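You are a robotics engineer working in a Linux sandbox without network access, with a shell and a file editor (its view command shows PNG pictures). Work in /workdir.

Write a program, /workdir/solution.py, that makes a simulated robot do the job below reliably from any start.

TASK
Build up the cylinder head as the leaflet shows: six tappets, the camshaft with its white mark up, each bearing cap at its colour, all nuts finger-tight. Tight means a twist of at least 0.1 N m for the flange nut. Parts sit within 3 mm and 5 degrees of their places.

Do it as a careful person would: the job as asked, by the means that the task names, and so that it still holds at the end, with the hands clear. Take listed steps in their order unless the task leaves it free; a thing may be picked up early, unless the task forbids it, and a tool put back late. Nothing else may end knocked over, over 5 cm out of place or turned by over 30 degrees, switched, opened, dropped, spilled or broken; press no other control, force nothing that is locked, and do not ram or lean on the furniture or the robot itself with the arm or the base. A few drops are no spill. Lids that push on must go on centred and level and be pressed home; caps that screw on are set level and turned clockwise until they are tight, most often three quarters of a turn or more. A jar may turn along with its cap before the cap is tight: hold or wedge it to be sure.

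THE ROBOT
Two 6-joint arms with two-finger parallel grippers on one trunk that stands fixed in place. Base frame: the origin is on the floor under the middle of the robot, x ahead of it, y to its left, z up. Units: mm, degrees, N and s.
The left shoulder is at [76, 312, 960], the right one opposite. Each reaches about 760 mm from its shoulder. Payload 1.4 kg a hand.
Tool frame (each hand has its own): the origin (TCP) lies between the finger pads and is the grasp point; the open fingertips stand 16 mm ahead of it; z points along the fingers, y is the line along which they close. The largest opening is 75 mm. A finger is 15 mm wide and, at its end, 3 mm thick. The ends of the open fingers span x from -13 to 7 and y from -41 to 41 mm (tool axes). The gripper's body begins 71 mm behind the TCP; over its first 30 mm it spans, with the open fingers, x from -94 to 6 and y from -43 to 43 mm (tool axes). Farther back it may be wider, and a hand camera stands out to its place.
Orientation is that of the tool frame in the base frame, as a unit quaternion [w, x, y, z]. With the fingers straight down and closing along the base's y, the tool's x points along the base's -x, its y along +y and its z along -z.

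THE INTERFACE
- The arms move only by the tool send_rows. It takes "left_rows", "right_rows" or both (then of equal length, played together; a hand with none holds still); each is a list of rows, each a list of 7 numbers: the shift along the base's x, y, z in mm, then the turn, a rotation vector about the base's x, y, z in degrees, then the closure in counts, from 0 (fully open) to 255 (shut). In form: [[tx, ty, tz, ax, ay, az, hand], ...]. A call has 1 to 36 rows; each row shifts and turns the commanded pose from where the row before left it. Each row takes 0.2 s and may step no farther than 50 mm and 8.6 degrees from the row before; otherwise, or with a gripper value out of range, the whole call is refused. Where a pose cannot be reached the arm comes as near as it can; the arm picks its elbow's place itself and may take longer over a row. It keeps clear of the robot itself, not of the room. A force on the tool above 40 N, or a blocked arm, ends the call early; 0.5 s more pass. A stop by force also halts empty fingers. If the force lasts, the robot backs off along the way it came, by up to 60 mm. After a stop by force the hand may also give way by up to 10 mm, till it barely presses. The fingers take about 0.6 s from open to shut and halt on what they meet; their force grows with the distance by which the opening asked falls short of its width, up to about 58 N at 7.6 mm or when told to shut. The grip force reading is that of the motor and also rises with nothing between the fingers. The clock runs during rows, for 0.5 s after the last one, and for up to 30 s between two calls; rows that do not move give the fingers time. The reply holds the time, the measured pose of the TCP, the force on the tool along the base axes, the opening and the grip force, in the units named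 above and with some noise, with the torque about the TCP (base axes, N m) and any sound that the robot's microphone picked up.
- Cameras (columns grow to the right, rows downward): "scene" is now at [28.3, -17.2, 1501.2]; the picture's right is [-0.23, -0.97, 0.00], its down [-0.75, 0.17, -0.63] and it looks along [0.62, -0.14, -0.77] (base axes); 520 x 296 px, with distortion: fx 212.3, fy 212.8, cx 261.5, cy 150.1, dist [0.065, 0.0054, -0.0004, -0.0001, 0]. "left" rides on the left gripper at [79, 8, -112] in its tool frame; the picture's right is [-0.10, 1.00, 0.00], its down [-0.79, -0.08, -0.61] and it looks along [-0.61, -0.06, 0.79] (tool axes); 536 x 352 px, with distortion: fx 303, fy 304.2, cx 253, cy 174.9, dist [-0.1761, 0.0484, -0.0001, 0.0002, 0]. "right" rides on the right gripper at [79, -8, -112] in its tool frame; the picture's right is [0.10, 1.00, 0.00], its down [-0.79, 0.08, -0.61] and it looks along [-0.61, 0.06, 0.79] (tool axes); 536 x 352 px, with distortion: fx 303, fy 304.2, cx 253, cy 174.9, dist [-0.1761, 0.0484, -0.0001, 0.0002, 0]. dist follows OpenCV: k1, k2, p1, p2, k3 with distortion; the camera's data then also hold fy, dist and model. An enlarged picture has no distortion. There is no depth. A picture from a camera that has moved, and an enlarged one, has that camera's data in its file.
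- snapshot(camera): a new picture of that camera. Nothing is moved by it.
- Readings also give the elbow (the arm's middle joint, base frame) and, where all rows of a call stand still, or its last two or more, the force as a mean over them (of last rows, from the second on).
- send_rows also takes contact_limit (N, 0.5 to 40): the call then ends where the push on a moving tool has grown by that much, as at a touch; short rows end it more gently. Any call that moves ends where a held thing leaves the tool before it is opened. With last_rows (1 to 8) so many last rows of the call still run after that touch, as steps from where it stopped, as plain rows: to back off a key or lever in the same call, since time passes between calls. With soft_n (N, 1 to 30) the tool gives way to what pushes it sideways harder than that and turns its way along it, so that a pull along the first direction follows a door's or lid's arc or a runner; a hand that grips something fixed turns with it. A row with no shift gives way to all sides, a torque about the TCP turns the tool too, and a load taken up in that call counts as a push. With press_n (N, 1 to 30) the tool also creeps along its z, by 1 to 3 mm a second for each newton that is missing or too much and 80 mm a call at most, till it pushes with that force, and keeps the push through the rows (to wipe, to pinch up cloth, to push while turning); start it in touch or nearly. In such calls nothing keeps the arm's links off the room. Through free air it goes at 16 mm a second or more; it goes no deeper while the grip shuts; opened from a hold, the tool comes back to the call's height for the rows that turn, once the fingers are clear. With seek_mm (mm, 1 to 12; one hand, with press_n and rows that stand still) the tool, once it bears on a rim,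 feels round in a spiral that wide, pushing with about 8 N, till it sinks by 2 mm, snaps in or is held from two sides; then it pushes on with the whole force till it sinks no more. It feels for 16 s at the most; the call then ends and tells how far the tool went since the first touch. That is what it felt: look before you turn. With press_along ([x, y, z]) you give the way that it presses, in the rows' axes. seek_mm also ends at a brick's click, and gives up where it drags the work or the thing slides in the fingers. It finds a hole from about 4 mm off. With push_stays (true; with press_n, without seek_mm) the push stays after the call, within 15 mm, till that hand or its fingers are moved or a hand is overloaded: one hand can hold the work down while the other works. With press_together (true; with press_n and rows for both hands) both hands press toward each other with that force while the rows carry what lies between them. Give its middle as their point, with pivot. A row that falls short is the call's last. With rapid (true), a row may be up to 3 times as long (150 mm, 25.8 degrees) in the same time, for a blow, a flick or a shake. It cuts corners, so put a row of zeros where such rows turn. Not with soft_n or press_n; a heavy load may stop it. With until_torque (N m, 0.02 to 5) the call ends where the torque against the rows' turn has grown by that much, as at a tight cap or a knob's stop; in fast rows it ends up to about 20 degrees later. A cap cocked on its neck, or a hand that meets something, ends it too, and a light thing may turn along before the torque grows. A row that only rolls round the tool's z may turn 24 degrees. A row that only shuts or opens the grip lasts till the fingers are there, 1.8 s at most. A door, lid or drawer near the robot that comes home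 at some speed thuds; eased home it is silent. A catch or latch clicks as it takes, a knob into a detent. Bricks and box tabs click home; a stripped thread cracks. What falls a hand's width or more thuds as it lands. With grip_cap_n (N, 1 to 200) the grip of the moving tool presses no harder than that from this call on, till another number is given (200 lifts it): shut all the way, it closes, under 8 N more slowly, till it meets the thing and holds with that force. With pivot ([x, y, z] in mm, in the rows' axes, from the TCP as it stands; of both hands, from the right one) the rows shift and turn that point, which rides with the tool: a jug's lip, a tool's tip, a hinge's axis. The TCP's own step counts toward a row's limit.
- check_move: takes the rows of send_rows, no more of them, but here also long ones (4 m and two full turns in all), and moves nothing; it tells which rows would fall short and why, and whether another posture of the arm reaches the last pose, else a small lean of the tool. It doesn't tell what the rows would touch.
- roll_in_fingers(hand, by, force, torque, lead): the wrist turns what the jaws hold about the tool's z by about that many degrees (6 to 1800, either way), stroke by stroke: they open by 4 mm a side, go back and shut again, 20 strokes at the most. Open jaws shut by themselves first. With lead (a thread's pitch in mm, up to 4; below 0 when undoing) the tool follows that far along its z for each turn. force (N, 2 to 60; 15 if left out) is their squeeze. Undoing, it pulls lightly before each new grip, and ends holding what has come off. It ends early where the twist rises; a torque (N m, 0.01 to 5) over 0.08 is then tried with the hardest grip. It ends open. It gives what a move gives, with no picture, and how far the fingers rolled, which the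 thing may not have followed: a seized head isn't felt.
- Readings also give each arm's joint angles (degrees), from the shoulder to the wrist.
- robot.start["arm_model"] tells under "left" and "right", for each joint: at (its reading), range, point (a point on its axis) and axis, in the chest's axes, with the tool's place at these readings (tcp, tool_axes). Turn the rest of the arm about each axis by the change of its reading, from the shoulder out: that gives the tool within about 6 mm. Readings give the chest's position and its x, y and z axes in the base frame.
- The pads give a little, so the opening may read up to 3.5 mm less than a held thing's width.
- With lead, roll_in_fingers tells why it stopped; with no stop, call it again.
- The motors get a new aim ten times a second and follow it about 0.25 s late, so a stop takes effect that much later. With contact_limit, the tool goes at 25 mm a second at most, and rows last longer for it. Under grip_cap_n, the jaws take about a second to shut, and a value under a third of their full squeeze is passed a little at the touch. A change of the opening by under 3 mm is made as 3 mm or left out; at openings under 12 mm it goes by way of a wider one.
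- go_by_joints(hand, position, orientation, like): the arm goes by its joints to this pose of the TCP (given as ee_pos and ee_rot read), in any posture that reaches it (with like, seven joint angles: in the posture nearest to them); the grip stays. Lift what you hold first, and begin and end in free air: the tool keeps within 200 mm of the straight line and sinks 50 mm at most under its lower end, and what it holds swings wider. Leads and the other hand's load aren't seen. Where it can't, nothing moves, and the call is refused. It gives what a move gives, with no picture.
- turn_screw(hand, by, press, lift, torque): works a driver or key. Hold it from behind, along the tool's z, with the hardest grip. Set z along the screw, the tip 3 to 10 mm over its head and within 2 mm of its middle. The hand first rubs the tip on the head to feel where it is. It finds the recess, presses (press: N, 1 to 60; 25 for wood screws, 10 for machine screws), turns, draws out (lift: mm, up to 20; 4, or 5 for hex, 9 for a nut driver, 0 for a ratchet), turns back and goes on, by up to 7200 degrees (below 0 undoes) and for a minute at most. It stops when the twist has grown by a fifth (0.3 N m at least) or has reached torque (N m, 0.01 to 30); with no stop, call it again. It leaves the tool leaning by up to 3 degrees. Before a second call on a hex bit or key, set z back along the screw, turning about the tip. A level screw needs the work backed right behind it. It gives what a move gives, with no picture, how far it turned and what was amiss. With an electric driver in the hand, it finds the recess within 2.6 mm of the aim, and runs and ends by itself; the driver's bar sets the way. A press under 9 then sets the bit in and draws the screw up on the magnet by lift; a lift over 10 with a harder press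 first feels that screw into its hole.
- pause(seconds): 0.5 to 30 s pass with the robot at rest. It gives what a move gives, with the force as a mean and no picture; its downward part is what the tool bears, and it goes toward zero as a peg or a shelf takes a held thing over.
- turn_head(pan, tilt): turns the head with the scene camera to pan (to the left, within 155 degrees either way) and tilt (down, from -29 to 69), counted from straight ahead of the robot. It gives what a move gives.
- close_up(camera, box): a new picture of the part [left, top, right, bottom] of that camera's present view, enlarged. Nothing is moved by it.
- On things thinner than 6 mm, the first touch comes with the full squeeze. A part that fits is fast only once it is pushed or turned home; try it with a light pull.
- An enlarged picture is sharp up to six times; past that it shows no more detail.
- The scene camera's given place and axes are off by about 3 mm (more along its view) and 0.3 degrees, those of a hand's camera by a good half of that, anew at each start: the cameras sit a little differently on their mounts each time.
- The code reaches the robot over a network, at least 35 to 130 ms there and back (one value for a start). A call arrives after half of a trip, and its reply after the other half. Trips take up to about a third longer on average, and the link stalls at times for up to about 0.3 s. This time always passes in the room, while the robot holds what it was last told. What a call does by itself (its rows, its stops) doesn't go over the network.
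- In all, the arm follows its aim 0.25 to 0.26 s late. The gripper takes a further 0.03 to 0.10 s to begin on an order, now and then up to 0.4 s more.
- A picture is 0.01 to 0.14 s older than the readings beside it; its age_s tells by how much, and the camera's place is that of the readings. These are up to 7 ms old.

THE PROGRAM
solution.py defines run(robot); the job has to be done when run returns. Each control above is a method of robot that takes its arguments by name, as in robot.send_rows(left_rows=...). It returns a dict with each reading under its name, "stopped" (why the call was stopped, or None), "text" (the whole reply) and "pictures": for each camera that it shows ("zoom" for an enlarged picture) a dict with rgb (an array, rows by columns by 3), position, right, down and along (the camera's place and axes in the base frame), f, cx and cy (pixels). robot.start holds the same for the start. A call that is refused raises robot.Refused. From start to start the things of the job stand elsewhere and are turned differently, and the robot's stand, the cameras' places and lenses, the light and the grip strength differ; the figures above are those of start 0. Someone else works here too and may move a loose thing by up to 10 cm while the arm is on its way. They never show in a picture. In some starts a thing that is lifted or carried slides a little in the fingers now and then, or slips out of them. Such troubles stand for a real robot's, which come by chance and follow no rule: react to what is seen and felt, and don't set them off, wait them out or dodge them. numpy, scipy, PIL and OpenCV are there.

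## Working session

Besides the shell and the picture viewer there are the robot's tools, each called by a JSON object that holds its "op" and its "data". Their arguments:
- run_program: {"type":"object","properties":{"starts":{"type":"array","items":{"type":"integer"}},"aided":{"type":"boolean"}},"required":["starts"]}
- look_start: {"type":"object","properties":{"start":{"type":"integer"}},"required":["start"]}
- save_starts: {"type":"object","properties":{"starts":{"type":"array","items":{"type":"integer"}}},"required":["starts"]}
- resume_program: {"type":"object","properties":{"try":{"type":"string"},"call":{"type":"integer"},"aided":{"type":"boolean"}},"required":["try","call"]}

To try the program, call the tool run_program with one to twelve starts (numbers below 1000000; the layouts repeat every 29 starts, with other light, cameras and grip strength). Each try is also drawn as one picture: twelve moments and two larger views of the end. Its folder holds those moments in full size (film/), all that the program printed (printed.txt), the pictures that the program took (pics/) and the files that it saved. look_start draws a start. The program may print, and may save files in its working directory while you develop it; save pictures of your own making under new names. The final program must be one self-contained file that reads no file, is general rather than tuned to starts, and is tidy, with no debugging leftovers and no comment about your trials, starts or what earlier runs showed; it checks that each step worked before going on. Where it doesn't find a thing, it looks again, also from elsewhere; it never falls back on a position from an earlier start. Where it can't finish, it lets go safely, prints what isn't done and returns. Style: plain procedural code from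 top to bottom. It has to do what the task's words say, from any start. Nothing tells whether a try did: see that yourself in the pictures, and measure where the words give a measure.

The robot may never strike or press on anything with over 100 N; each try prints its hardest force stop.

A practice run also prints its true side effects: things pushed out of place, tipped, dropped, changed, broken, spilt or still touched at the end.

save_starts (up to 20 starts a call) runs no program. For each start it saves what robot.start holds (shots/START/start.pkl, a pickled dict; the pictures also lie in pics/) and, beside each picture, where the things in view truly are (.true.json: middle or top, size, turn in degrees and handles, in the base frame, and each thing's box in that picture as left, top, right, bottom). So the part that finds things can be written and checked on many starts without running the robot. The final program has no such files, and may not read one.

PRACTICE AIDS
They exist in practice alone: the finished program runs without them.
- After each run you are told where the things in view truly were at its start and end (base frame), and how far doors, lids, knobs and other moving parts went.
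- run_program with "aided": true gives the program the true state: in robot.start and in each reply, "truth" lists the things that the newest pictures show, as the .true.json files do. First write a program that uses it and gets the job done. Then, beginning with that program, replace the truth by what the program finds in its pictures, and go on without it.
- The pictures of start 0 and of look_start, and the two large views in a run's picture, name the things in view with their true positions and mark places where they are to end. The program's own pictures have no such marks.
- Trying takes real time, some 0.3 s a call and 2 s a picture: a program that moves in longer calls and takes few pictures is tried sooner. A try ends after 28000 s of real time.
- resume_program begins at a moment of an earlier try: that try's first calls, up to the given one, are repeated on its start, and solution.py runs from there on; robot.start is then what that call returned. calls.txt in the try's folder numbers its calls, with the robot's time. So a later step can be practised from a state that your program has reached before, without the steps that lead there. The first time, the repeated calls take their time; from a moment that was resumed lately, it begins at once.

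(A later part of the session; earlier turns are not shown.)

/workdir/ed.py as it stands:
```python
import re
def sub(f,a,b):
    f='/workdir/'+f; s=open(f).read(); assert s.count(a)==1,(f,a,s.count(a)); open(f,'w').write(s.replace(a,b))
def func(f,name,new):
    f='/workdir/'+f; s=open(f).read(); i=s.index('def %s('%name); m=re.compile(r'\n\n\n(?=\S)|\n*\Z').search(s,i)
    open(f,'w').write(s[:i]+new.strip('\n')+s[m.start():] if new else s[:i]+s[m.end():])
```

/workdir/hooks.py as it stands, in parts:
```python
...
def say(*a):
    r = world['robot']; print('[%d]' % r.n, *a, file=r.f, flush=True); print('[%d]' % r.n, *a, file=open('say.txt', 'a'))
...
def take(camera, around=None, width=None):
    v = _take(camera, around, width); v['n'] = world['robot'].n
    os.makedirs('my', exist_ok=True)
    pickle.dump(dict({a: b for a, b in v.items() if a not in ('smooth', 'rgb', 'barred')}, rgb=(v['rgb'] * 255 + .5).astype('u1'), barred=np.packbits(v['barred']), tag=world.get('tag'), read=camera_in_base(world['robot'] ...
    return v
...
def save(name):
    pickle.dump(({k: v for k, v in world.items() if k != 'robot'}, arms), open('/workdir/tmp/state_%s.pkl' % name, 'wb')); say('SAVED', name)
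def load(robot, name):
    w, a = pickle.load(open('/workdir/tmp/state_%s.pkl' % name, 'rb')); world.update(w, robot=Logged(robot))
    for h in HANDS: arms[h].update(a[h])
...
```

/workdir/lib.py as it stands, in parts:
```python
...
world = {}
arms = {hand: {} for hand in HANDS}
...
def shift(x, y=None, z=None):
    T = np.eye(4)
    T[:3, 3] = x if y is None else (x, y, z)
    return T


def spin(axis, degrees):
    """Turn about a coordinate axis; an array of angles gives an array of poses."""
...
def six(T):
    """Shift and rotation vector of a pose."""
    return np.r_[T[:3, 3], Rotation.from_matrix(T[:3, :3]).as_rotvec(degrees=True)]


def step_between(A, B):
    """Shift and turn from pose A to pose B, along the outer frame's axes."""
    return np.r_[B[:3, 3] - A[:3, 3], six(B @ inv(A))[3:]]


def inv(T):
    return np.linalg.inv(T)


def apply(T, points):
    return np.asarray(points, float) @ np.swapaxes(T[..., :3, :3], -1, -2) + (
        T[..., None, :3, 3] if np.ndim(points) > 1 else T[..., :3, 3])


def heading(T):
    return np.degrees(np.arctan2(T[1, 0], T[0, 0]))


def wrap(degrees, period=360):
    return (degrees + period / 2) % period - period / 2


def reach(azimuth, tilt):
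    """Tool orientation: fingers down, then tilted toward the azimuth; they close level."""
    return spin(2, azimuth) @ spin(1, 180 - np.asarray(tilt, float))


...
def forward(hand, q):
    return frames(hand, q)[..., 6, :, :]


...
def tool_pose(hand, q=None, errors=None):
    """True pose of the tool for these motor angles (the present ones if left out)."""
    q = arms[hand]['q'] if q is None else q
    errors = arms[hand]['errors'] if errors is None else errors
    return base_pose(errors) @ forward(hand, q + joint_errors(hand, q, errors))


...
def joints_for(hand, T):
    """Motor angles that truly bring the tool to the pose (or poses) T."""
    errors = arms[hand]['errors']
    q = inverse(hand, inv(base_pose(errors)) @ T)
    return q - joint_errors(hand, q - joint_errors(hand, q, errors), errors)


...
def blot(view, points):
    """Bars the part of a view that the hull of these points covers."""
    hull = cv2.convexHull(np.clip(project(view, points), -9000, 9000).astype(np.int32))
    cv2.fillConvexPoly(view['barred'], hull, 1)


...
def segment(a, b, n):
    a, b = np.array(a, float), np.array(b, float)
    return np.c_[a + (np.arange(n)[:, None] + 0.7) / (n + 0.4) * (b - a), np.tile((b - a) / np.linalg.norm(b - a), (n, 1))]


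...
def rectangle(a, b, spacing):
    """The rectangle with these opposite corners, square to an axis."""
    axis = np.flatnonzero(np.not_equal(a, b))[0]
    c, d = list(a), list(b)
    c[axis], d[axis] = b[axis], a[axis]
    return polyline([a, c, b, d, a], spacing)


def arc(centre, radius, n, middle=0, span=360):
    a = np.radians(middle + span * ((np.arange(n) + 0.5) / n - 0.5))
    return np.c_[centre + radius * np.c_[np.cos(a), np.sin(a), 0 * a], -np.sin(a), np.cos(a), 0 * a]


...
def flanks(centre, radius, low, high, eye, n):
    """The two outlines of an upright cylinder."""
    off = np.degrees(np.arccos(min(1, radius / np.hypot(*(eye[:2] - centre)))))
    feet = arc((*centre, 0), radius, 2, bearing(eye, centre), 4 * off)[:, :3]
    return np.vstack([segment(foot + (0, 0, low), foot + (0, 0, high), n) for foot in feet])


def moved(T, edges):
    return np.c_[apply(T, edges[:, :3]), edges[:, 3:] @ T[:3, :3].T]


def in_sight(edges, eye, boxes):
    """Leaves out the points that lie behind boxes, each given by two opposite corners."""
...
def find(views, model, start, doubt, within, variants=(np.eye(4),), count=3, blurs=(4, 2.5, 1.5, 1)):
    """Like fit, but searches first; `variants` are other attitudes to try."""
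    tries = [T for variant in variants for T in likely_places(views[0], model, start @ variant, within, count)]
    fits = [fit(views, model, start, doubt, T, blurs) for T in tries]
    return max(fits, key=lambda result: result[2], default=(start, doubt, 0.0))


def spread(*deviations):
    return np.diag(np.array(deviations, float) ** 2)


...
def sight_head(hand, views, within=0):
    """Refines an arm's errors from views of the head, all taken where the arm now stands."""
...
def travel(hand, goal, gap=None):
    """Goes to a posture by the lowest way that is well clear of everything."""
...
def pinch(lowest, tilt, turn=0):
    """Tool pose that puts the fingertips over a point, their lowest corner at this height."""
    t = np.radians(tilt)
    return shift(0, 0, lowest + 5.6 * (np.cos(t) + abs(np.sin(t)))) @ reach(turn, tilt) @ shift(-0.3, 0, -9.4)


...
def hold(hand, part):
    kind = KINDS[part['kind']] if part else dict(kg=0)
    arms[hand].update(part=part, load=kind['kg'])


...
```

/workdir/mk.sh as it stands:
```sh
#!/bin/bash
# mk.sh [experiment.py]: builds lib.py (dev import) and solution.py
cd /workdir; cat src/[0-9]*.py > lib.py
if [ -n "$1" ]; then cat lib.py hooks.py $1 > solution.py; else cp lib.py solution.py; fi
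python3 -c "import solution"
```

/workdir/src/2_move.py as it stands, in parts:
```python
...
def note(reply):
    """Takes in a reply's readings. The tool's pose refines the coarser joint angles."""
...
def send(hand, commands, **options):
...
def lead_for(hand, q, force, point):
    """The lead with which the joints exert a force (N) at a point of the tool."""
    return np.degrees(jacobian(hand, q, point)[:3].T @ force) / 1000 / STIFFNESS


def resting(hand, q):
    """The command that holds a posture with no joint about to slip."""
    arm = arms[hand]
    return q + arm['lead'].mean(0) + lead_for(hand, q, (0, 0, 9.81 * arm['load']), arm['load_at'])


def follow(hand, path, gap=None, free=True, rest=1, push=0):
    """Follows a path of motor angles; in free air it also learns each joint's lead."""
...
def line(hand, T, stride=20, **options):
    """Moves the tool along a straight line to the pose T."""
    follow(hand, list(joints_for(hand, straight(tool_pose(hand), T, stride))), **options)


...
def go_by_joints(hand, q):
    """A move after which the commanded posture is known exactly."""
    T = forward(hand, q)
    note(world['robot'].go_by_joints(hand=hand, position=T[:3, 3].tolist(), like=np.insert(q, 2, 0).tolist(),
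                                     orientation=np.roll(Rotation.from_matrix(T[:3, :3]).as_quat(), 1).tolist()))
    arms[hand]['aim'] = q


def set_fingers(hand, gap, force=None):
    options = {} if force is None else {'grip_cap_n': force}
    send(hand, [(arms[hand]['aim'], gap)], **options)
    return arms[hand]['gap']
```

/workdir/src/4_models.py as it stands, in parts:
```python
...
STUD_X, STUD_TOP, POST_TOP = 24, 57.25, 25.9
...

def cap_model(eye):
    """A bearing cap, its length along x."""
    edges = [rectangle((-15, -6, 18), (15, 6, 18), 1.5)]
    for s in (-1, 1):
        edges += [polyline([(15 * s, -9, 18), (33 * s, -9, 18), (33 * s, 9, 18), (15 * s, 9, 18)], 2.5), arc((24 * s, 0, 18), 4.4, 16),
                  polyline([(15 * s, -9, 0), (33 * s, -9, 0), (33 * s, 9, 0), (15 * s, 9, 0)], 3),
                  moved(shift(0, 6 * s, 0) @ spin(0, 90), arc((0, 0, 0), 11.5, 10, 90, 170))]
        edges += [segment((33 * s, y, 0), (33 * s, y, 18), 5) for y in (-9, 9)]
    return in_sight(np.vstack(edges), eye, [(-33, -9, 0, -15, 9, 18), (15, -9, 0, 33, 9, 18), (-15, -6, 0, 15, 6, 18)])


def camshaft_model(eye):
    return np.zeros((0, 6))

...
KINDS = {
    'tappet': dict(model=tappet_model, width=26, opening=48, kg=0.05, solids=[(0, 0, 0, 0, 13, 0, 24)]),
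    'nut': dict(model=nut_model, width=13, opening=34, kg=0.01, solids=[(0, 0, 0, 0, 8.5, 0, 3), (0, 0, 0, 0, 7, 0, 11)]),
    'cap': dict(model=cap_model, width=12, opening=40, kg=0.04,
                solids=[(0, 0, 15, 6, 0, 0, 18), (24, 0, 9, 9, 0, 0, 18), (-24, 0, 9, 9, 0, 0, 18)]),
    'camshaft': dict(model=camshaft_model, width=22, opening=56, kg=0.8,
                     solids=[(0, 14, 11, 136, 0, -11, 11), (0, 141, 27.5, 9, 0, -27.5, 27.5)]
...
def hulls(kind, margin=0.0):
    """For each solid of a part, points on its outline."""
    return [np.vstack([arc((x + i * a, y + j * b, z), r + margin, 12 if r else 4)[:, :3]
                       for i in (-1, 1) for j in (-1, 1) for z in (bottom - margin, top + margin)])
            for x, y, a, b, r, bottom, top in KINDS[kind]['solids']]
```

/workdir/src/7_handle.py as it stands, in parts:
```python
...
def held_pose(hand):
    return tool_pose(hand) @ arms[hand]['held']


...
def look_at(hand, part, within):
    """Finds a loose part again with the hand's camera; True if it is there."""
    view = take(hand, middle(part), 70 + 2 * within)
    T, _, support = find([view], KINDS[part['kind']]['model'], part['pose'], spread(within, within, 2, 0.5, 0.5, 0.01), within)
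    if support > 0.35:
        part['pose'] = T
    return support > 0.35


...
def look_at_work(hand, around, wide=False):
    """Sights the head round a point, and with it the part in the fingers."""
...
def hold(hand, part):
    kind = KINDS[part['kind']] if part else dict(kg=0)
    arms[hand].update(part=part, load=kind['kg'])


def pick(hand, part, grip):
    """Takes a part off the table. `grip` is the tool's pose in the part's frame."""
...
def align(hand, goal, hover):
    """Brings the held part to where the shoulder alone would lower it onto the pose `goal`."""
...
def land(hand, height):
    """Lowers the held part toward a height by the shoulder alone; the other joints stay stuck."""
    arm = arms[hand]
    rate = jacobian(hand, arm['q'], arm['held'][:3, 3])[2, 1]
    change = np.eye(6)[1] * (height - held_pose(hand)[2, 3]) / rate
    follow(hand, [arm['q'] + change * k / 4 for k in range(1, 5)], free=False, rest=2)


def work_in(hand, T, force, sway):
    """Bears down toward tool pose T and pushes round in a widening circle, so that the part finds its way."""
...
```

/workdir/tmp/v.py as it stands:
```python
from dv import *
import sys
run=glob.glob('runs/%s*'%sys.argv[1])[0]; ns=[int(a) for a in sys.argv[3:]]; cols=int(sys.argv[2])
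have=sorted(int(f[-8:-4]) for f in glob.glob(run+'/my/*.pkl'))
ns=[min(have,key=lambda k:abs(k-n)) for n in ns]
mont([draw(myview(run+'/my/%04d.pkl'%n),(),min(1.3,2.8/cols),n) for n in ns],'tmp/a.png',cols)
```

View /workdir/tmp/a.png

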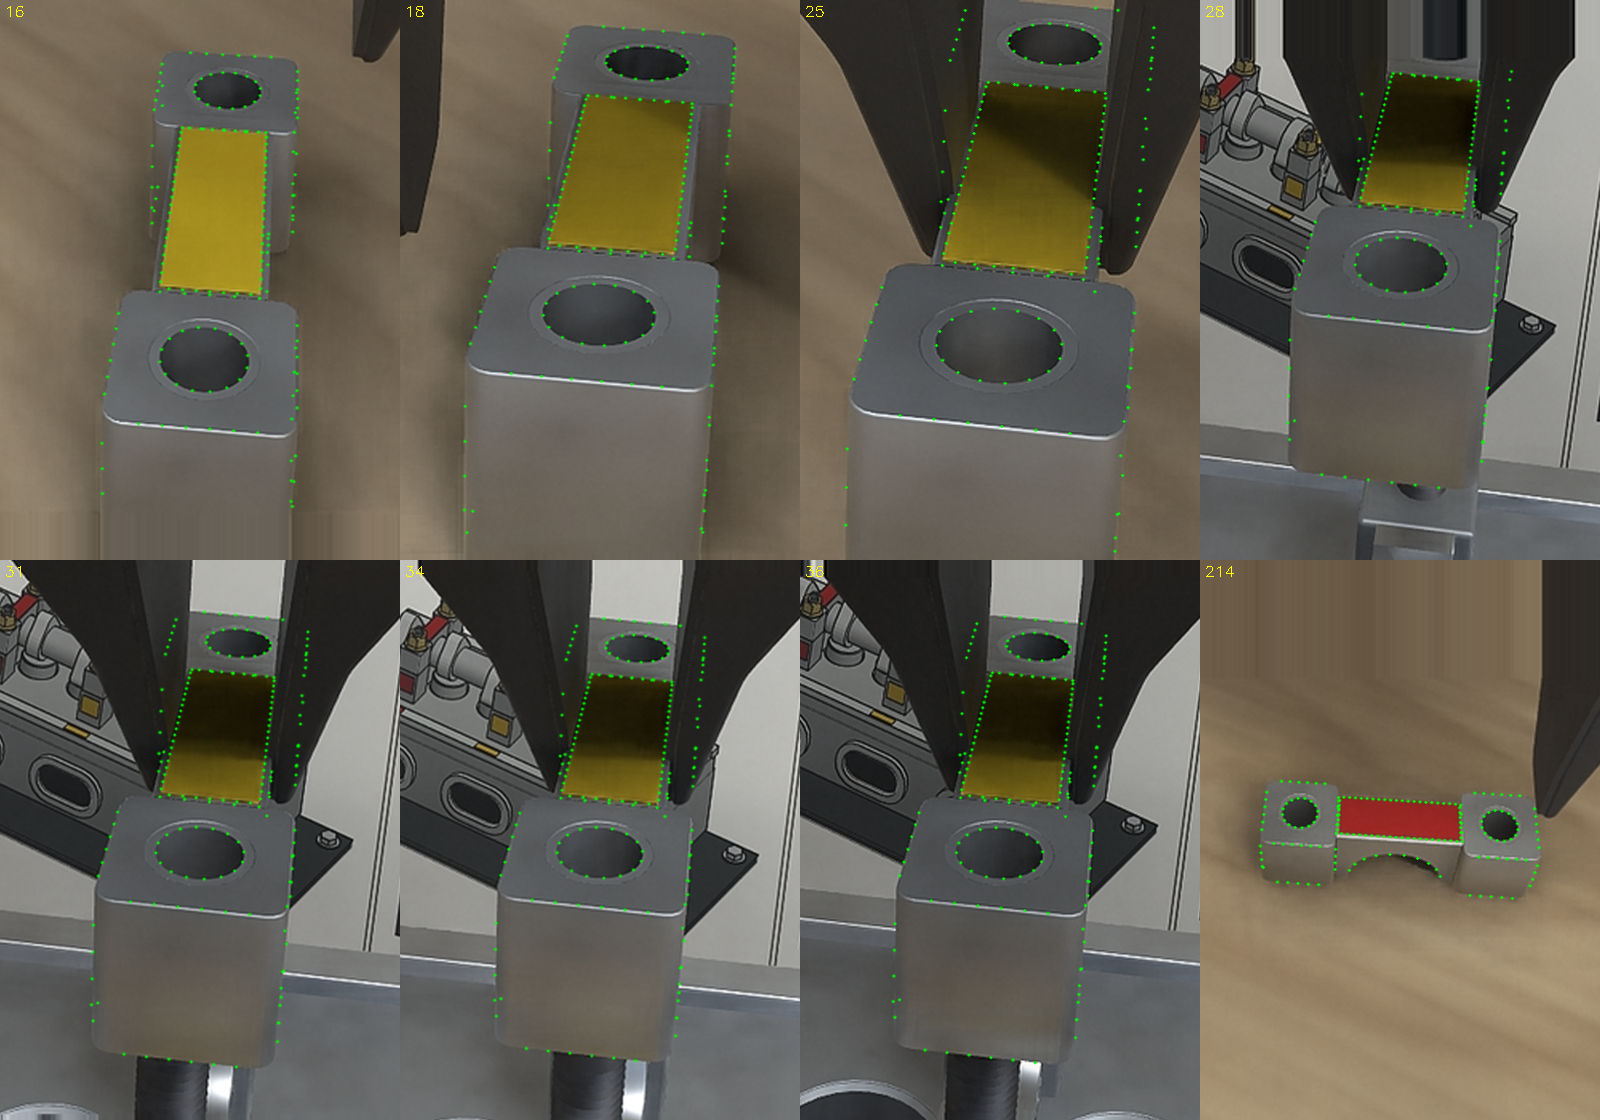

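```bash
cd /workdir; python3 - <<'E'
from ed import *
func('src/4_models.py','cap_model','''
def cap_model(eye):
    """A bearing cap, its length along x."""
    edges = [rectangle((-14.65, -5.26, 18.2), (14.65, 5.26, 18.2), 1.5)]
    for s in (-1, 1):
        edges += [arc((STUD_X * s, 0, 18), 4.31, 16), moved(shift(0, 6 * s, 0) @ spin(0, 90), arc((0, 0, 0), 11.6, 10, 90, 170))]
        edges += [segment((x * s, -7, z), (x * s, 7, z), 6) for x, z in ((14.9, 18), (32.8, 18), (33.1, 0.2))]
        edges += [segment((17 * s, y, z), (31 * s, y, z), 6) for y in (-9.1, 9.1) for z in (0.2, 18)]
        for x, y in itertools.product((-7, 7), repeat=2):
            sides = flanks((STUD_X * s + x, y), 2.1, 2, 16, eye, 4)
            edges.append(sides[((sides[:, :2] - (STUD_X * s + x, y)) * (x, y) > -1).all(1)])
    return in_sight(np.vstack(edges), eye, [(-33, -8.5, 0, -15, 8.5, 17.8), (15, -8.5, 0, 33, 8.5, 17.8), (-15, -6, 0, 15, 6, 17.8)])
''')
sub('src/7_handle.py',"""    T, _, support = find([view], KINDS[part['kind']]['model'], part['pose'], spread(within, within, 2, 0.5, 0.5, 0.01), within)
""","""    kind = KINDS[part['kind']]
    T, _, support = find([view], kind['model'], part['pose'], spread(within, within, 2, 0.5, 0.5, kind['askew'] or 0.01), within,
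                         [spin(2, turn) for turn in (0, -kind['askew'], kind['askew'])[:3 if kind['askew'] else 1]])
""")
sub('src/4_models.py',"model=tappet_model,","model=tappet_model, askew=0,")
sub('src/4_models.py',"model=nut_model,","model=nut_model, askew=20,")
sub('src/4_models.py',"model=cap_model,","model=cap_model, askew=6,")
sub('src/4_models.py',"model=camshaft_model,","model=camshaft_model, askew=2,")
E
cat > exp_j.py <<'E'
def probe(h):
    r = world['robot']
    for y, z, az, tilt in ((190, 760, 0, 0), (190, 760, 40, 15), (190, 760, 0, 15), (190, 760, -90, 15), (190, 760, 0, 30), (190, 760, -45, 30), (190, 800, 0, 30), (350, 760, 0, 15), (350, 760, 0, 0), (350, 760, 0, -15), (190, 760, 0, 45)):
        A = forward(h, arms[h]['aim']); B = shift(400, y, z) @ reach(az, tilt)
        rep = r.check_move(**{h + '_rows': [[*map(float, step_between(A, B)), 100]] + [[-6, 0, 0, 0, 0, 0, 100]] * 35})
        say('probe', y, z, az, tilt, rep['text'][:230])
def run(robot):
    load(robot, 'cap'); h = 'left'; arm = arms[h]; probe(h)
    part = [p for p in world['parts'] if 'nut' in p['name']][4]
    grip = pinch(4, 15); part['pose'] = shift(part['pose'][:3, 3]) @ spin(2, -20); tool = part['pose'] @ grip
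    travel(h, joints_for(h, shift(0, 0, 30) @ tool), 34); look_at(h, part, 12)
    part['pose'] = part['pose'] @ spin(2, wrap(-20 - heading(part['pose']) + 30, 60) * 0)
    turn = min(range(30, 390, 60), key=lambda a: abs(wrap(heading(part['pose']) + a + 20))); grip = spin(2, turn) @ grip
    pick(h, part, grip); save('nutheld')
    goal = shift(-24, 0, STUD_TOP) @ spin(2, 0 - turn)
    at = goal[:3, 3]
    travel(h, joints_for(h, shift(0, 0, 35) @ goal @ inv(arm['held']))); look_at_work(h, at + (0, 0, 10), True)
    line(h, shift(0, 0, 7) @ goal @ inv(arm['held']), 5); look_at_work(h, at, True); align(h, goal, 5); save('nuthover')
    land(h, STUD_TOP - 6); look_at_work(h, at)
    work_in(h, shift(0, 0, -6) @ goal @ inv(arm['held']), 0.5, (0.8, 1.3)); look_at_work(h, at); save('nuton')
    z = held_pose(h)[2, 3]
    for a in (-30, -60, -90):
        T = shift(-24, 0, z - 1) @ spin(2, a - turn) @ inv(arm['held'])
        follow(h, [joints_for(h, shift(-24, 0, z - 1) @ spin(2, b - turn) @ inv(arm['held'])) for b in np.linspace(a + 30, a, 5)[1:]], free=False, push=lead_for(h, arm['q'], (0, 0, -2), (0, 0, 10)))
        look_at_work(h, at); say('lag', arm['aim'] - arm['q'])
    save('nutturned'); take('scene', at, 200)
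E
./mk.sh exp_j.py
```

```text
(no output)
```

{"op": "resume_program", "data": {"try": "019_start2", "call": 51}}

```text
start 2: the program ran to its end; ended at 109 s after 42 calls; force stops 0; side effects: cam nut is still touched; picture: runs/020_start2/film.png
truly, at the start (base frame, mm): bucket tappet middle [380.0, 216.0, 752.0], turned -10.0 degrees; bucket tappet middle [391.0, 313.0, 752.0], turned -40.0 degrees; bucket tappet middle [323.0, 373.0, 752.0], turned 35.0 degrees; bucket tappet middle [429.0, 257.0, 752.0], turned -99.0 degrees; bucket tappet middle [588.0, 260.0, 752.0], turned 17.0 degrees; bucket tappet middle [505.0, 313.0, 752.0], turned 106.0 degrees; camshaft middle [266.0, -230.0, 775.0], turned -97.0 degrees; red-marked bearing cap middle [459.0, -261.0, 749.0], turned -144.0 degrees; yellow-marked bearing cap middle [611.0, -363.0, 749.0], turned 130.0 degrees; blue-marked bearing cap middle [535.0, -219.0, 749.0], turned 164.0 degrees; flange nut middle [278.0, 191.0, 745.0], turned -119.0 degrees; flange nut middle [270.0, 261.0, 745.0], turned -46.0 degrees; flange nut middle [250.0, 357.0, 745.0], turned 82.0 degrees; flange nut middle [237.0, 129.0, 745.0], turned -69.0 degrees; flange nut middle [328.0, 210.0, 745.0], turned 6.0 degrees; flange nut middle [302.0, 312.0, 745.0], turned -121.0 degrees
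truly, at the end (base frame, mm): bucket tappet middle [380.0, 216.0, 752.0], turned -10.0 degrees; bucket tappet middle [391.0, 313.0, 752.0], turned -40.0 degrees; bucket tappet middle [323.0, 373.0, 752.0], turned 35.0 degrees; bucket tappet middle [429.0, 257.0, 752.0], turned -99.0 degrees; bucket tappet middle [588.0, 260.0, 752.0], turned 17.0 degrees; camshaft middle [266.0, -230.0, 775.0], turned -97.0 degrees; red-marked bearing cap middle [459.0, -261.0, 749.0], turned -144.0 degrees; yellow-marked bearing cap middle [475.0, 0.0, 864.0], turned 90.0 degrees; blue-marked bearing cap middle [535.0, -219.0, 749.0], turned 164.0 degrees; flange nut middle [278.0, 191.0, 745.0], turned -119.0 degrees; flange nut middle [270.0, 261.0, 745.0], turned -46.0 degrees; flange nut middle [250.0, 357.0, 745.0], turned 82.0 degrees; flange nut middle [237.0, 129.0, 745.0], turned -69.0 degrees; flange nut middle [451.0, 0.0, 886.0], turned -91.0 degrees; flange nut middle [302.0, 312.0, 745.0], turned -121.0 degrees; leaflet middle [692.0, 9.0, 873.0], turned -94.0 degrees
```

```bash
cd /workdir; cut -c1-280 runs/020*/say.txt | sed 's/  */ /g' | head -70
```

```text
[1] probe 190 760 0 0 every row is in reach
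[2] probe 190 760 40 15 left hand would fall short: row 23, 24, 25, 26, 27, 28, 29, 30, 31, 32, 33, 34, 35, 36 (row 23: the arm would meet the robot's body; short by 7.0 mm and 0.0 degrees; no clear posture reaches the last pose from here; it does with t
[3] probe 190 760 0 15 left hand would fall short: row 19, 20, 21, 22, 23, 24, 25, 26, 27, 28, 29, 30, 31, 32, 33, 34, 35, 36 (row 19: the arm would meet the robot's body; short by 3.0 mm and 0.0 degrees; no clear posture reaches the last pose from here
[4] probe 190 760 -90 15 left hand would fall short: row 34, 35, 36 (row 34: the arm would meet the robot's body; short by 5.0 mm and 0.0 degrees; no clear posture reaches the last pose from here; it does with the tool turned by [0.0, 14.0, -4.0] degrees 
[5] probe 190 760 0 30 left hand would fall short: row 16, 17, 18, 19, 20, 21, 22, 23, 24, 25, 26, 27, 28, 29, 30, 31, 32, 33, 34, 35, 36 (row 16: the arm would meet the robot's body; short by 4.0 mm and 0.0 degrees; no clear posture reaches the last po
[6] probe 190 760 -45 30 left hand would fall short: row 24, 25, 26, 27, 28, 29, 30, 31, 32, 33, 34, 35, 36 (row 24: the arm would meet the robot's body; short by 8.0 mm and 0.0 degrees; no clear posture reaches the last pose from here)
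[7] probe 190 800 0 30 left hand would fall short: row 16, 17, 18, 19, 20, 21, 22, 23, 24, 25, 26, 27, 28, 29, 30, 31, 32, 33, 34, 35, 36 (row 16: the arm would meet the robot's body; short by 4.0 mm and 0.0 degrees; no clear posture reaches the last po
[8] probe 350 760 0 15 left hand would fall short: row 19, 20, 21, 22, 23, 24, 25, 26, 27, 28, 29, 30, 31, 32, 33, 34, 35, 36 (row 19: the arm would meet the robot's body; short by 3.0 mm and 0.0 degrees; no clear posture reaches the last pose from here
[9] probe 350 760 0 0 left hand would fall short: row 35, 36 (row 35: the arm would meet the robot's body; short by 5.0 mm and 0.0 degrees; no clear posture reaches the last pose from here; it does with the tool turned by [-11.0, 11.0, 0.0] degrees abo
[10] probe 350 760 0 -15 every row is in reach
[11] probe 190 760 0 45 left hand would fall short: row 15, 16, 17, 18, 19, 20, 21, 22, 23, 24, 25, 26, 27, 28, 29, 30, 31, 32, 33, 34, 35, 36 (row 15: the arm would meet the robot's body; short by 5.0 mm and 0.0 degrees; no clear posture reaches the las
[14] look_at True [-146.37 207.26 -89.1 0.01 -0.01 -25.52]
[16] look_at True [-146.59 207.52 -88.64 -0.14 -0.05 -24.68]
[18] look_at True [-146.84 207.71 -88.65 -0.12 -0.2 -24.53]
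[18] settle 0.45 [-148.62 207.36 -69.03]
[19] set_fingers 13.9
[21] look_at_load 0.59 [ 3.51 -0.22 19.26 43.29 -160.35 -6.1 ]
[21] pick [ 3.51 -0.22 19.26 43.29 -160.35 -6.1 ]
[21] SAVED nutheld
[25] look_at_load 0.58 [ 3.5 -0.25 19.27 43.26 -160.39 -6.16]
[25] look_at_work 0.57 [-24.19 -0.92 96.22 -0.62 -0.28 -30.3 ] [ 3.5 -0.25 19.27]
[28] look_at_load 0.59 [ 3.72 -0.11 19.28 43.16 -160.19 -6.12]
[28] look_at_work 0.59 [-23.09 0.53 61.8 0.07 0.23 -29.43] [ 3.72 -0.11 19.28]
[29] nudge [ 0. 0. 0. 0. -0.2 0.48] [-24.51 0.81 59.76 0.03 0.6 -28.57]
[30] nudge [ 0. -0.3 0. 0. 0.39 2.45] [-23.51 -0.24 63.19 -0.29 -0.01 -26.17]
[30] settle 0.69 [-23.51 -0.24 63.19 -0.29 -0.01 -26.17]
[31] look_at_load 0.54 [ 3.78 -0.17 19.18 43.16 -160.09 -5.84]
[31] look_at_work 0.62 [-23.44 -0.27 63.63 -0.09 0.06 -26.18] [ 3.78 -0.17 19.18]
[31] SAVED nuthover
[32] land [-23.7 -0.03 51.27 0.37 1.09 -26.18] [-0.06 1.44 -0.4 0.62 0.03 -0.05]
[33] look_at_load 0.63 [ 3.5 -0.12 19.29 43.42 -159.71 -5.71]
[33] look_at_work 0.64 [-23.17 0.06 51.76 0.47 1.35 -26.39] [ 3.5 -0.12 19.29]
[34] work_in [-22.98 0.2 50.49 0.06 0.12 -29.62] [ 0.04 1.03 0.64 -0.2 -0.08 -0.34]
[35] look_at_load 0.62 [ 3.46 -0.1 19.37 43.73 -159.02 -5.82]
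[35] look_at_work 0.64 [-23.13 -0.09 50.6 -0.05 0.71 -29.97] [ 3.46 -0.1 19.37]
[35] SAVED nuton
[37] look_at_load 0.59 [ 3.4 -0.14 19.55 43.92 -158.08 -6.12]
[37] look_at_work 0.56 [-23.44 -0.48 50.56 0.02 0.48 -59.82] [ 3.4 -0.14 19.55]
[37] lag [-0.32 -0.25 0.43 0.11 -0.88 -1.16]
[39] look_at_load 0.55 [ 3.36 -0.09 19.67 44.19 -157.53 -6.22]
[39] look_at_work 0.5 [-23.47 -0.95 50. 0.41 0.39 -89.99] [ 3.36 -0.09 19.67]
[39] lag [-0.43 1.86 -0.25 1.26 -1.04 -1.04]
[41] look_at_load 0.59 [ 3.38 -0.12 19.73 44.39 -157.5 -6.24]
[41] look_at_work 0.55 [ -23.84 -1.33 49.43 0.37 0.09 -120.03] [ 3.38 -0.12 19.73]
[41] lag [-0.46 1.82 -0.06 1.2 -1.15 -0.94]
[41] SAVED nutturned
```

```bash
cd /workdir; sed -i 's/mont(\[draw(myview(run+.\/my\/%04d.pkl.%n),(),min(1.3,2.8\/cols),n)/mont([draw(myview(run+"\/my\/%04d.pkl"%n),(),min(1.3,3\/cols),n)/' tmp/v.py; ./py tmp/v.py 020 3 18 21 31 33 41 42; grep send_rows runs/020*/log.txt | tail -5 | cut -c1-200
```

```text
32 send_rows {'left_rows': 6} t 98.1 ([450.5, -2.5, 902.7], [-3.6, 1.8, -0.4], [-0.07, 0.01, -0.02], 13.9, 35.8) []
34 send_rows {'left_rows': 21} t 103.0 ([450.8, -2.0, 901.5], [2.0, -1.5, 4.4], [0.01, 0.04, 0.02], 13.9, 36.2) []
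36 send_rows {'left_rows': 6} t 104.9 ([451.4, -1.4, 902.2], [1.5, -1.9, 0.6], [0.01, -0.02, 0.07], 13.9, 36.4) []
38 send_rows {'left_rows': 6} t 106.8 ([452.3, -1.1, 901.0], [-5.5, 4.9, 0.3], [0.01, -0.05, 0.06], 13.9, 36.3) []
40 send_rows {'left_rows': 5} t 108.6 ([453.4, -1.1, 900.7], [-6.6, 3.6, 1.2], [0.1, 0.01, 0.06], 13.9, 36.5) []
```

View /workdir/tmp/a.png

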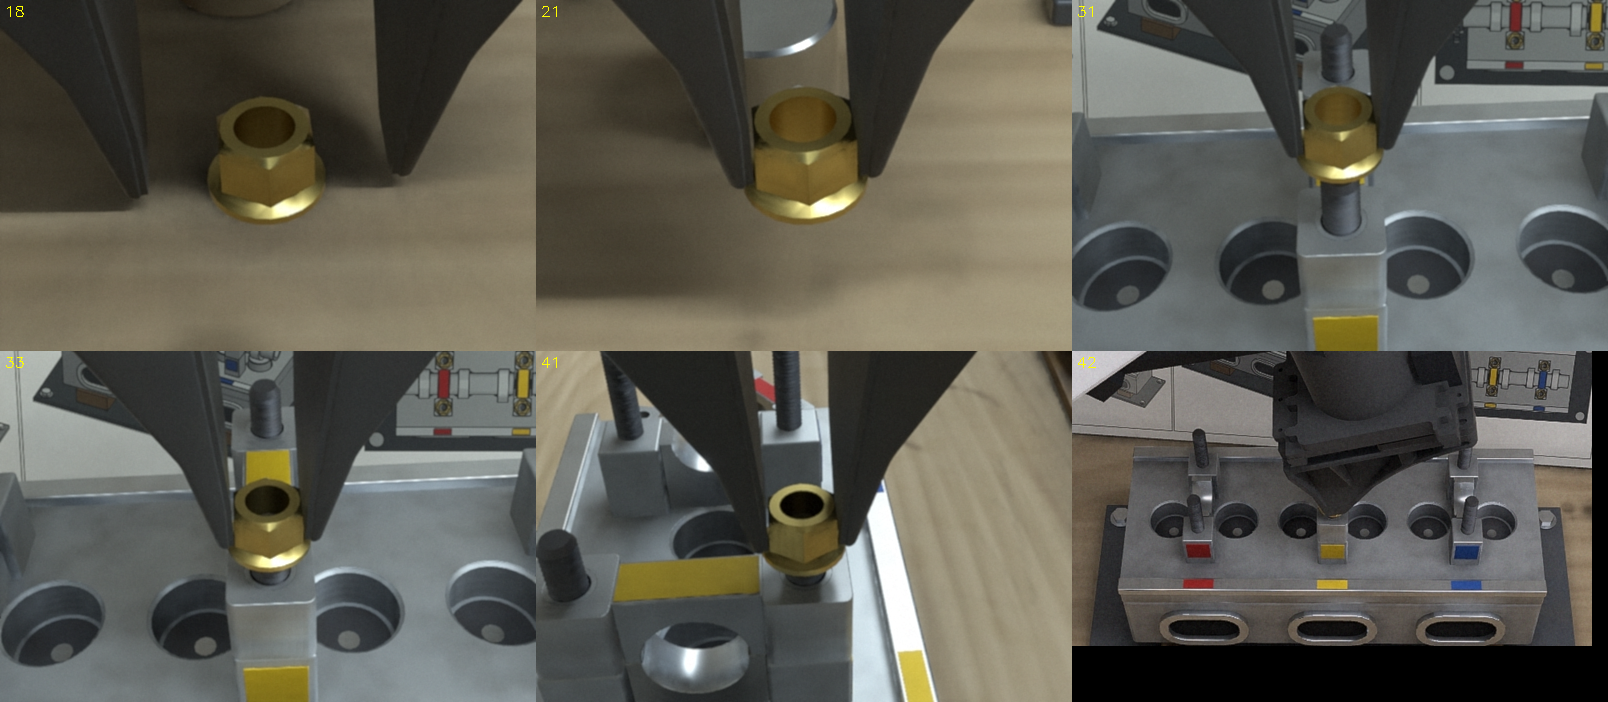

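```bash
cd /workdir; tail -2 runs/020*/calls.txt
cat > exp_k.py <<'E'
def run(robot):
    load(robot, 'nutturned'); h = 'left'; arm = arms[h]; part = arm['part']; z = 49.5
    grip = spin(2, -30) @ inv(arm['held']); grip = pinch(4, 15); nut = held_pose(h); hold(h, None); part['state'] = 'fitted'
    at = lambda a, z: joints_for(h, shift(-24, 0, z) @ spin(2, a) @ grip)
    for k in range(14):
        send(h, [(resting(h, arm['q']), 28)] * 2)
        follow(h, [at(a, z) for a in np.linspace(-90, 30, 17)[1:]], 28)
        v = take(h, (-24, 0, z + 5), 90)
        part['state'] = 'loose'; blot(v, apply(shift(-24, 0, z), hulls('nut', 1)[0])); s = sight_head(h, [v]); v['barred'][:] = 0
        T, _, sup = find([v], nut_model, shift(-24, 0, z), spread(.3, .3, 2, .5, .5, 20), 3, [spin(2, a) for a in (0, 20, 40)]); z = T[2, 3]
        say('nut', round(sup, 2), six(T), 'tool', six(tool_pose(h) @ inv(grip)))
        gap = set_fingers(h, 0, 40)
        try: follow(h, [at(a, z) for a in np.linspace(30, -90, 17)[1:]], free=False, push=lead_for(h, arm['q'], (0, 0, -1), (0, 0, 10)))
        except Trouble as e: say(e)
        r = world['robot'].last
        say('turned', gap, arm['gap'], six(tool_pose(h) @ inv(grip)), 'lag', arm['aim'] - arm['q'], r['left_torque'])
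        if heading(tool_pose(h) @ inv(grip)) > -84: break
    send(h, [(resting(h, arm['q']), 28)] * 2); take(h, (-24, 0, z + 5), 90); line(h, shift(0, 0, 40) @ tool_pose(h))
E
./mk.sh exp_k.py
```

```text
92 108.6 s close_up
93 108.8 s close_up
```

{"op": "resume_program", "data": {"try": "020_start2", "call": 93}}

```text
start 2: the program ran to its end; ended at 267 s after 73 calls; force stops 0; side effects: none; picture: runs/021_start2/film.png
truly, at the start (base frame, mm): bucket tappet middle [380.0, 216.0, 752.0], turned -10.0 degrees; bucket tappet middle [391.0, 313.0, 752.0], turned -40.0 degrees; bucket tappet middle [323.0, 373.0, 752.0], turned 35.0 degrees; bucket tappet middle [429.0, 257.0, 752.0], turned -99.0 degrees; bucket tappet middle [588.0, 260.0, 752.0], turned 17.0 degrees; bucket tappet middle [505.0, 313.0, 752.0], turned 106.0 degrees; camshaft middle [266.0, -230.0, 775.0], turned -97.0 degrees; red-marked bearing cap middle [459.0, -261.0, 749.0], turned -144.0 degrees; yellow-marked bearing cap middle [611.0, -363.0, 749.0], turned 130.0 degrees; blue-marked bearing cap middle [535.0, -219.0, 749.0], turned 164.0 degrees; flange nut middle [278.0, 191.0, 745.0], turned -119.0 degrees; flange nut middle [270.0, 261.0, 745.0], turned -46.0 degrees; flange nut middle [250.0, 357.0, 745.0], turned 82.0 degrees; flange nut middle [237.0, 129.0, 745.0], turned -69.0 degrees; flange nut middle [328.0, 210.0, 745.0], turned 6.0 degrees; flange nut middle [302.0, 312.0, 745.0], turned -121.0 degrees
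truly, at the end (base frame, mm): bucket tappet middle [380.0, 216.0, 752.0], turned -10.0 degrees; camshaft middle [266.0, -230.0, 775.0], turned -97.0 degrees; red-marked bearing cap middle [459.0, -261.0, 749.0], turned -144.0 degrees; yellow-marked bearing cap middle [475.0, 0.0, 864.0], turned 90.0 degrees; blue-marked bearing cap middle [535.0, -219.0, 749.0], turned 164.0 degrees; flange nut middle [278.0, 191.0, 745.0], turned -119.0 degrees; flange nut middle [270.0, 261.0, 745.0], turned -46.0 degrees; flange nut middle [451.0, 0.0, 880.0], turned -1.0 degrees; leaflet middle [692.0, 9.0, 873.0], turned -94.0 degrees; camshaft cradle middle [264.0, -244.0, 757.0], turned -97.0 degrees
```

```bash
cd /workdir; cut -c1-280 runs/021*/say.txt | sed 's/  */ /g' | head -70; grep -v "\[\]$" runs/021*/log.txt | grep send_rows | cut -c1-300
```

```text
[3] nut 0.62 [-23.75 0.04 51.07 -0.21 0.49 -1.69] tool [-22.24 5.3 50.41 0.48 0.27 30.3 ]
[4] set_fingers 13.9
[5] turned 13.9 13.9 [-23.41 -4.26 49.82 -0.33 -0.39 -89.77] lag [-0.31 1.09 0.22 1. -0.61 -1.21] [0.07, 0.06, 0.1]
[8] nut 0.61 [-23.71 0.04 50.65 -0.25 0.5 -2.76] tool [-22.46 2.58 51.36 0.11 0.22 29.79]
[9] set_fingers 13.9
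[10] turned 13.9 13.9 [-23.59 -3.28 50.34 -0.13 -0.72 -89.88] lag [-0.32 1.8 -0.92 1.68 -0.68 -1.04] [0.08, 0.02, 0.09]
[13] nut 0.6 [-23.71 0.11 50.16 0.08 0.57 56.58] tool [-23.72 4.48 50.2 0.24 0.08 30.37]
[14] set_fingers 13.9
[15] turned 13.9 13.9 [-23.42 -3.57 50.02 -0.26 -0.36 -89.89] lag [-0.32 1.24 0.24 0.82 -0.58 -1.04] [0.04, -0.01, 0.06]
[18] nut 0.61 [-23.66 0.15 49.72 0.1 0.56 54.99] tool [-23.24 3.65 48.76 0.35 0.25 30.14]
[19] set_fingers 13.9
[20] turned 13.9 13.8 [-23.47 -2.95 48.53 -0.06 -0.35 -89.77] lag [-0.33 1.45 -0.48 1.25 -0.78 -1.16] [0.1, 0.0, 0.08]
[23] nut 0.6 [-23.63 0.17 49.26 0.11 0.55 53.65] tool [-22.92 3.15 47.75 0.3 0.24 30.42]
[24] set_fingers 14.4
[25] turned 14.4 14.4 [-23.6 -2.99 47.1 -0.1 -0.23 -89.77] lag [-0.35 1.22 -0.43 1.19 -0.76 -1.15] [0.03, -0.16, 0.06]
[28] nut 0.61 [-23.66 0.14 48.86 0.09 0.56 52.32] tool [-22.33 2.23 48.27 -0.01 0.1 30.37]
[29] set_fingers 13.8
[30] turned 13.8 13.7 [-23.53 -3.41 47.61 -0.06 -0.68 -89.71] lag [-0.38 1.78 -1.36 1.99 -0.75 -1.25] [0.04, 0.05, 0.06]
[33] nut 0.61 [-23.64 0.18 48.42 0.07 0.5 50.58] tool [-22.04 2.12 48.42 0.03 0.05 30.3 ]
[34] set_fingers 13.7
[35] turned 13.7 12.0 [-23.8 -5.46 47.43 -0.7 -0.72 -89.96] lag [-0.36 1.22 -0.3 1.41 -0.14 -1.08] [0.01, -0.08, 0.04]
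[38] nut 0.64 [-23.71 0.16 48.04 -0.03 0.5 31.33] tool [-21.9 2.41 47.8 0.2 0.12 30.33]
[39] set_fingers 12.0
[40] turned 12.0 12.0 [-23.63 -3.37 46.84 -0.2 -0.88 -89.88] lag [-0.32 1.86 -1.55 2.17 -0.58 -1.06] [-0.02, 0.07, 0.05]
[43] nut 0.65 [-23.73 0.13 47.66 -0.08 0.47 29.96] tool [-21.96 3.29 48.01 0.1 -0.11 30.28]
[44] set_fingers 12.0
[45] turned 12.0 12.0 [-23.78 -4.09 46.75 -0.35 -0.85 -89.81] lag [-0.34 1.69 -1.21 1.98 -0.48 -1.17] [0.02, 0.06, 0.01]
[48] nut 0.65 [-23.67 0.13 47.17 -0.02 0.5 29.97] tool [-23.45 3.88 47.05 0.17 -0.01 30.24]
[49] set_fingers 12.0
[50] turned 12.0 12.0 [-23.56 -2.97 46. 0.01 -0.58 -89.98] lag [-0.38 1.69 -1.19 1.81 -0.77 -0.96] [0.04, 0.03, 0.07]
[53] nut 0.65 [-23.66 0.17 46.69 -0.05 0.48 30.01] tool [-21.94 2.63 44.7 0.33 -0. 30.56]
[54] set_fingers 12.0
[55] turned 12.0 12.0 [-23.61 -3.36 45.51 -0.29 -0.69 -90.04] lag [-0.31 1.58 -1.17 1.84 -0.48 -0.87] [0.03, -0.06, 0.05]
[58] nut 0.64 [-23.71 0.13 46.36 -0. 0.48 29.57] tool [-22.71 3.09 45.58 -0.21 -0.19 30.23]
[59] set_fingers 12.0
[60] turned 12.0 12.0 [-23.8 -3.5 44.99 -0.32 -0.46 -90.15] lag [-0.33 1.48 -0.83 1.62 -0.46 -0.79] [0.16, -0.03, 0.07]
[63] nut 0.64 [-23.68 0.16 45.94 -0.03 0.48 29.26] tool [-22.97 3.12 44.22 0.18 0.19 29.88]
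[64] set_fingers 14.4
[65] turned 14.4 14.4 [-23.48 -2.89 43.56 -0.19 -0.53 -90.01] lag [-0.3 1.7 -1.59 2.24 -0.56 -0.89] [-0.02, -0.12, 0.03]
[68] nut 0.64 [-23.73 0.13 45.56 -0.03 0.43 24.6 ] tool [-22.3 2.33 44.14 0.05 0.15 30.17]
[69] set_fingers 12.0
[70] turned 12.0 12.0 [-23.68 -3.45 45.35 -0.27 -0.69 -90.17] lag [-0.33 1.76 -1.3 1.99 -0.46 -0.76] [0.13, 0.04, 0.03]
```

```bash
cd /workdir; tail -1 runs/021*/calls.txt
cat > exp_k.py <<'E'
def run(robot):
    load(robot, 'nutturned'); h = 'left'; arm = arms[h]; part = arm['part']; z = 45.2
    hold(h, None); note(robot.start); go_by_joints(h, arm['q']); arm['asked'] = 28
    grip = pinch(4, 15); part['state'] = 'loose'
    at = lambda a, z: joints_for(h, shift(-24, 0, z) @ spin(2, a) @ grip)
    follow(h, [at(-90, z + 20), at(-90, z + 10), at(-90, z)])
    def look():
        v = take(h, (-24, 0, z + 5), 90); blot(v, apply(shift(-24, 0, z), hulls('nut', 1)[0])); s = sight_head(h, [v]); v['barred'][:] = 0
        T, _, sup = find([v], nut_model, shift(-24, 0, z), spread(.3, .3, 2, .5, .5, 20), 3, [spin(2, a) for a in (0, 20, 40)])
        say('nut', round(sup, 2), six(T), 'tool', six(tool_pose(h) @ inv(grip))); return T[2, 3]
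    for k in range(7):
        send(h, [(resting(h, arm['q']), 28)] * 2)
        follow(h, [at(a, z) for a in np.linspace(-90, 30, 17)[1:]], 28); z = look()
        gap = set_fingers(h, 0, 40); step = 120 if z > 44.7 else 10
        for a in range(30, -90, -step):
            follow(h, [at(b, z) for b in np.linspace(a, a - step, 17 if step > 10 else 3)[1:]], free=False)
            r = world['robot'].last; yaw = heading(tool_pose(h) @ inv(grip))
            say('turned', a - step, round(yaw, 1), gap, arm['gap'], 'lag', (arm['aim'] - arm['q'])[3:], r['left_torque'])
            if yaw - (a - step) > 3: break
        if yaw - (a - step) > 3: break
    save('tight')
    send(h, [(resting(h, arm['q']), 28)] * 3); look(); line(h, shift(0, 0, 40) @ tool_pose(h))
E
./mk.sh exp_k.py
```

```text
166 267.1 s send_rows
```

{"op": "resume_program", "data": {"try": "021_start2", "call": 166}}

```text
start 2: the program crashed; ended at 330 s after 41 calls; force stops 0; side effects: cam nut is still touched; picture: runs/022_start2/film.png
truly, at the start (base frame, mm): bucket tappet middle [380.0, 216.0, 752.0], turned -10.0 degrees; bucket tappet middle [391.0, 313.0, 752.0], turned -40.0 degrees; bucket tappet middle [323.0, 373.0, 752.0], turned 35.0 degrees; bucket tappet middle [429.0, 257.0, 752.0], turned -99.0 degrees; bucket tappet middle [588.0, 260.0, 752.0], turned 17.0 degrees; bucket tappet middle [505.0, 313.0, 752.0], turned 106.0 degrees; camshaft middle [266.0, -230.0, 775.0], turned -97.0 degrees; red-marked bearing cap middle [459.0, -261.0, 749.0], turned -144.0 degrees; yellow-marked bearing cap middle [611.0, -363.0, 749.0], turned 130.0 degrees; blue-marked bearing cap middle [535.0, -219.0, 749.0], turned 164.0 degrees; flange nut middle [278.0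, 191.0, 745.0], turned -119.0 degrees; flange nut middle [270.0, 261.0, 745.0], turned -46.0 degrees; flange nut middle [250.0, 357.0, 745.0], turned 82.0 degrees; flange nut middle [237.0, 129.0, 745.0], turned -69.0 degrees; flange nut middle [328.0, 210.0, 745.0], turned 6.0 degrees; flange nut middle [302.0, 312.0, 745.0], turned -121.0 degrees
truly, at the end (base frame, mm): bucket tappet middle [380.0, 216.0, 752.0], turned -10.0 degrees; camshaft middle [266.0, -230.0, 775.0], turned -97.0 degrees; red-marked bearing cap middle [459.0, -261.0, 749.0], turned -144.0 degrees; yellow-marked bearing cap middle [475.0, 0.0, 864.0], turned 89.0 degrees; blue-marked bearing cap middle [535.0, -219.0, 749.0], turned 164.0 degrees; flange nut middle [278.0, 191.0, 745.0], turned -119.0 degrees; flange nut middle [270.0, 261.0, 745.0], turned -46.0 degrees; flange nut middle [451.0, 0.0, 879.0], turned -3.0 degrees; leaflet middle [692.0, 9.0, 873.0], turned -94.0 degrees; camshaft cradle middle [264.0, -244.0, 757.0], turned -97.0 degrees
Traceback (most recent call last):
  File "solution.py", line 1110, in run
    follow(h, [at(b, z) for b in np.linspace(a, a - step, 17 if step > 10 else 3)[1:]], free=False)
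    ~~~~~~^^^^^^^^^^^^^^^^^^^^^^^^^^^^^^^^^^^^^^^^^^^^^^^^^^^^^^^^^^^^^^^^^^^^^^^^^^^^^^^^^^^^^^^^^
  File "solution.py", line 272, in follow
    send(hand, [(q, arm['asked'] if gap is None else gap) for q in commands + commands[-1:] * rest])
    ~~~~^^^^^^^^^^^^^^^^^^^^^^^^^^^^^^^^^^^^^^^^^^^^^^^^^^^^^^^^^^^^^^^^^^^^^^^^^^^^^^^^^^^^^^^^^^^^
  File "solution.py", line 249, in send
    raise Trouble('the %s arm was stopped: %s' % (hand, reply['stopped'] or 'out of reach'))
<run_path>.Trouble: the left arm was stopped: stopped in row 3 (left hand): the held thing left the tool; the commanded pose is now the measured one
```

```bash
cd /workdir; cut -c1-280 runs/022*/say.txt | sed 's/  */ /g' | head -70; grep -v "\[\]$" runs/022*/log.txt | grep send_rows | cut -c1-300
```

```text
[5] nut 0.64 [-23.74 0. 45.16 0.03 0.35 29.22] tool [-23.09 4.62 45.04 0.4 0.11 30.35]
[6] set_fingers 12.0
[7] turned -90 -90.0 12.0 12.0 lag [ 1.58 -0.68 -1. ] [0.06, 0.04, 0.05]
[10] nut 0.61 [-23.8 -0.01 44.85 -0.12 0.11 -30.24] tool [-21.95 2.59 44.41 0.1 0.03 30.11]
[11] set_fingers 12.0
[12] turned -90 -89.7 12.0 12.0 lag [ 1. -0.75 -1.22] [0.08, 0.07, 0.04]
[15] nut 0.6 [-23.74 0.05 44.37 0.04 0.12 -29.79] tool [-23.25 2.77 44.89 0.13 0.27 29.79]
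[16] set_fingers 12.2
[17] turned 20 20.5 12.2 12.2 lag [-0.6 -0.68 -0.91] [0.03, -0.06, 0.05]
[18] turned 10 10.7 12.2 12.2 lag [-0.4 -0.81 -1.17] [0.0, -0.04, 0.1]
[19] turned 0 0.5 12.2 12.2 lag [-0.97 -0.76 -0.96] [0.03, -0.07, 0.06]
[20] turned -10 -9.3 12.2 12.2 lag [-0. -0.88 -1.24] [0.02, -0.09, 0.07]
[21] turned -20 -19.4 12.2 12.2 lag [-0.61 -0.89 -1.14] [-0.02, -0.01, 0.08]
[22] turned -30 -29.7 12.2 12.2 lag [-0.09 -0.84 -0.87] [0.09, 0.1, 0.08]
[23] turned -40 -39.6 12.2 12.2 lag [ 0.72 -0.93 -1.09] [-0.03, 0.01, 0.07]
[24] turned -50 -49.8 12.2 12.2 lag [ 1.32 -0.94 -0.93] [0.06, 0.02, 0.06]
[25] turned -60 -59.9 12.2 12.2 lag [ 1.86 -0.82 -0.89] [-0.04, 0.01, 0.08]
[26] turned -70 -69.8 12.2 12.2 lag [ 1.39 -0.84 -0.96] [0.03, 0.02, 0.1]
[27] turned -80 -79.5 12.2 12.2 lag [ 2.03 -0.85 -1.32] [0.0, -0.01, 0.17]
[28] turned -90 -88.6 12.2 12.2 lag [ 1.9 -0.81 -2.22] [0.02, -0.04, 0.31]
[31] nut 0.58 [-23.82 0.02 44.09 0.08 0.04 33.18] tool [-23. 3.75 44.74 0.23 0.38 30.42]
[32] set_fingers 12.2
[33] turned 20 22.8 12.2 12.4 lag [ 0.04 -0.97 -3.21] [0.11, 0.07, 0.46]
[34] turned 10 12.4 12.2 13.3 lag [-0.2 -1.22 -2.8 ] [0.17, 0.08, 0.38]
[35] turned 0 2.1 12.2 13.7 lag [-0.25 -1.14 -2.48] [0.09, 0.03, 0.31]
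[36] turned -10 -8.9 12.2 13.7 lag [-0.24 -0.87 -1.55] [0.1, 0.02, 0.15]
[37] turned -20 -20.5 12.2 12.8 lag [-0.48 -0.49 -0.03] [-0.06, 0.04, -0.15]
[38] turned -30 -29.7 12.2 12.0 lag [ 0.06 -0.64 -0.87] [0.04, 0.01, 0.04]
[39] turned -40 -38.2 12.2 12.2 lag [ 0.66 -0.97 -2.39] [0.11, -0.07, 0.34]
[40] turned -50 -48.4 12.2 12.6 lag [ 1.79 -0.85 -2.31] [0.13, -0.1, 0.28]
41 send_rows {'left_rows': 3} t 330.4 ([458.2, -10.9, 900.7], [-0.1, 0.1, 0.0], [0.01, 0.0, 0.02], 0.0, 25.7) ['stopped in row 3 (left hand): the held thing left the tool; the commanded pose is now the measured one']
```

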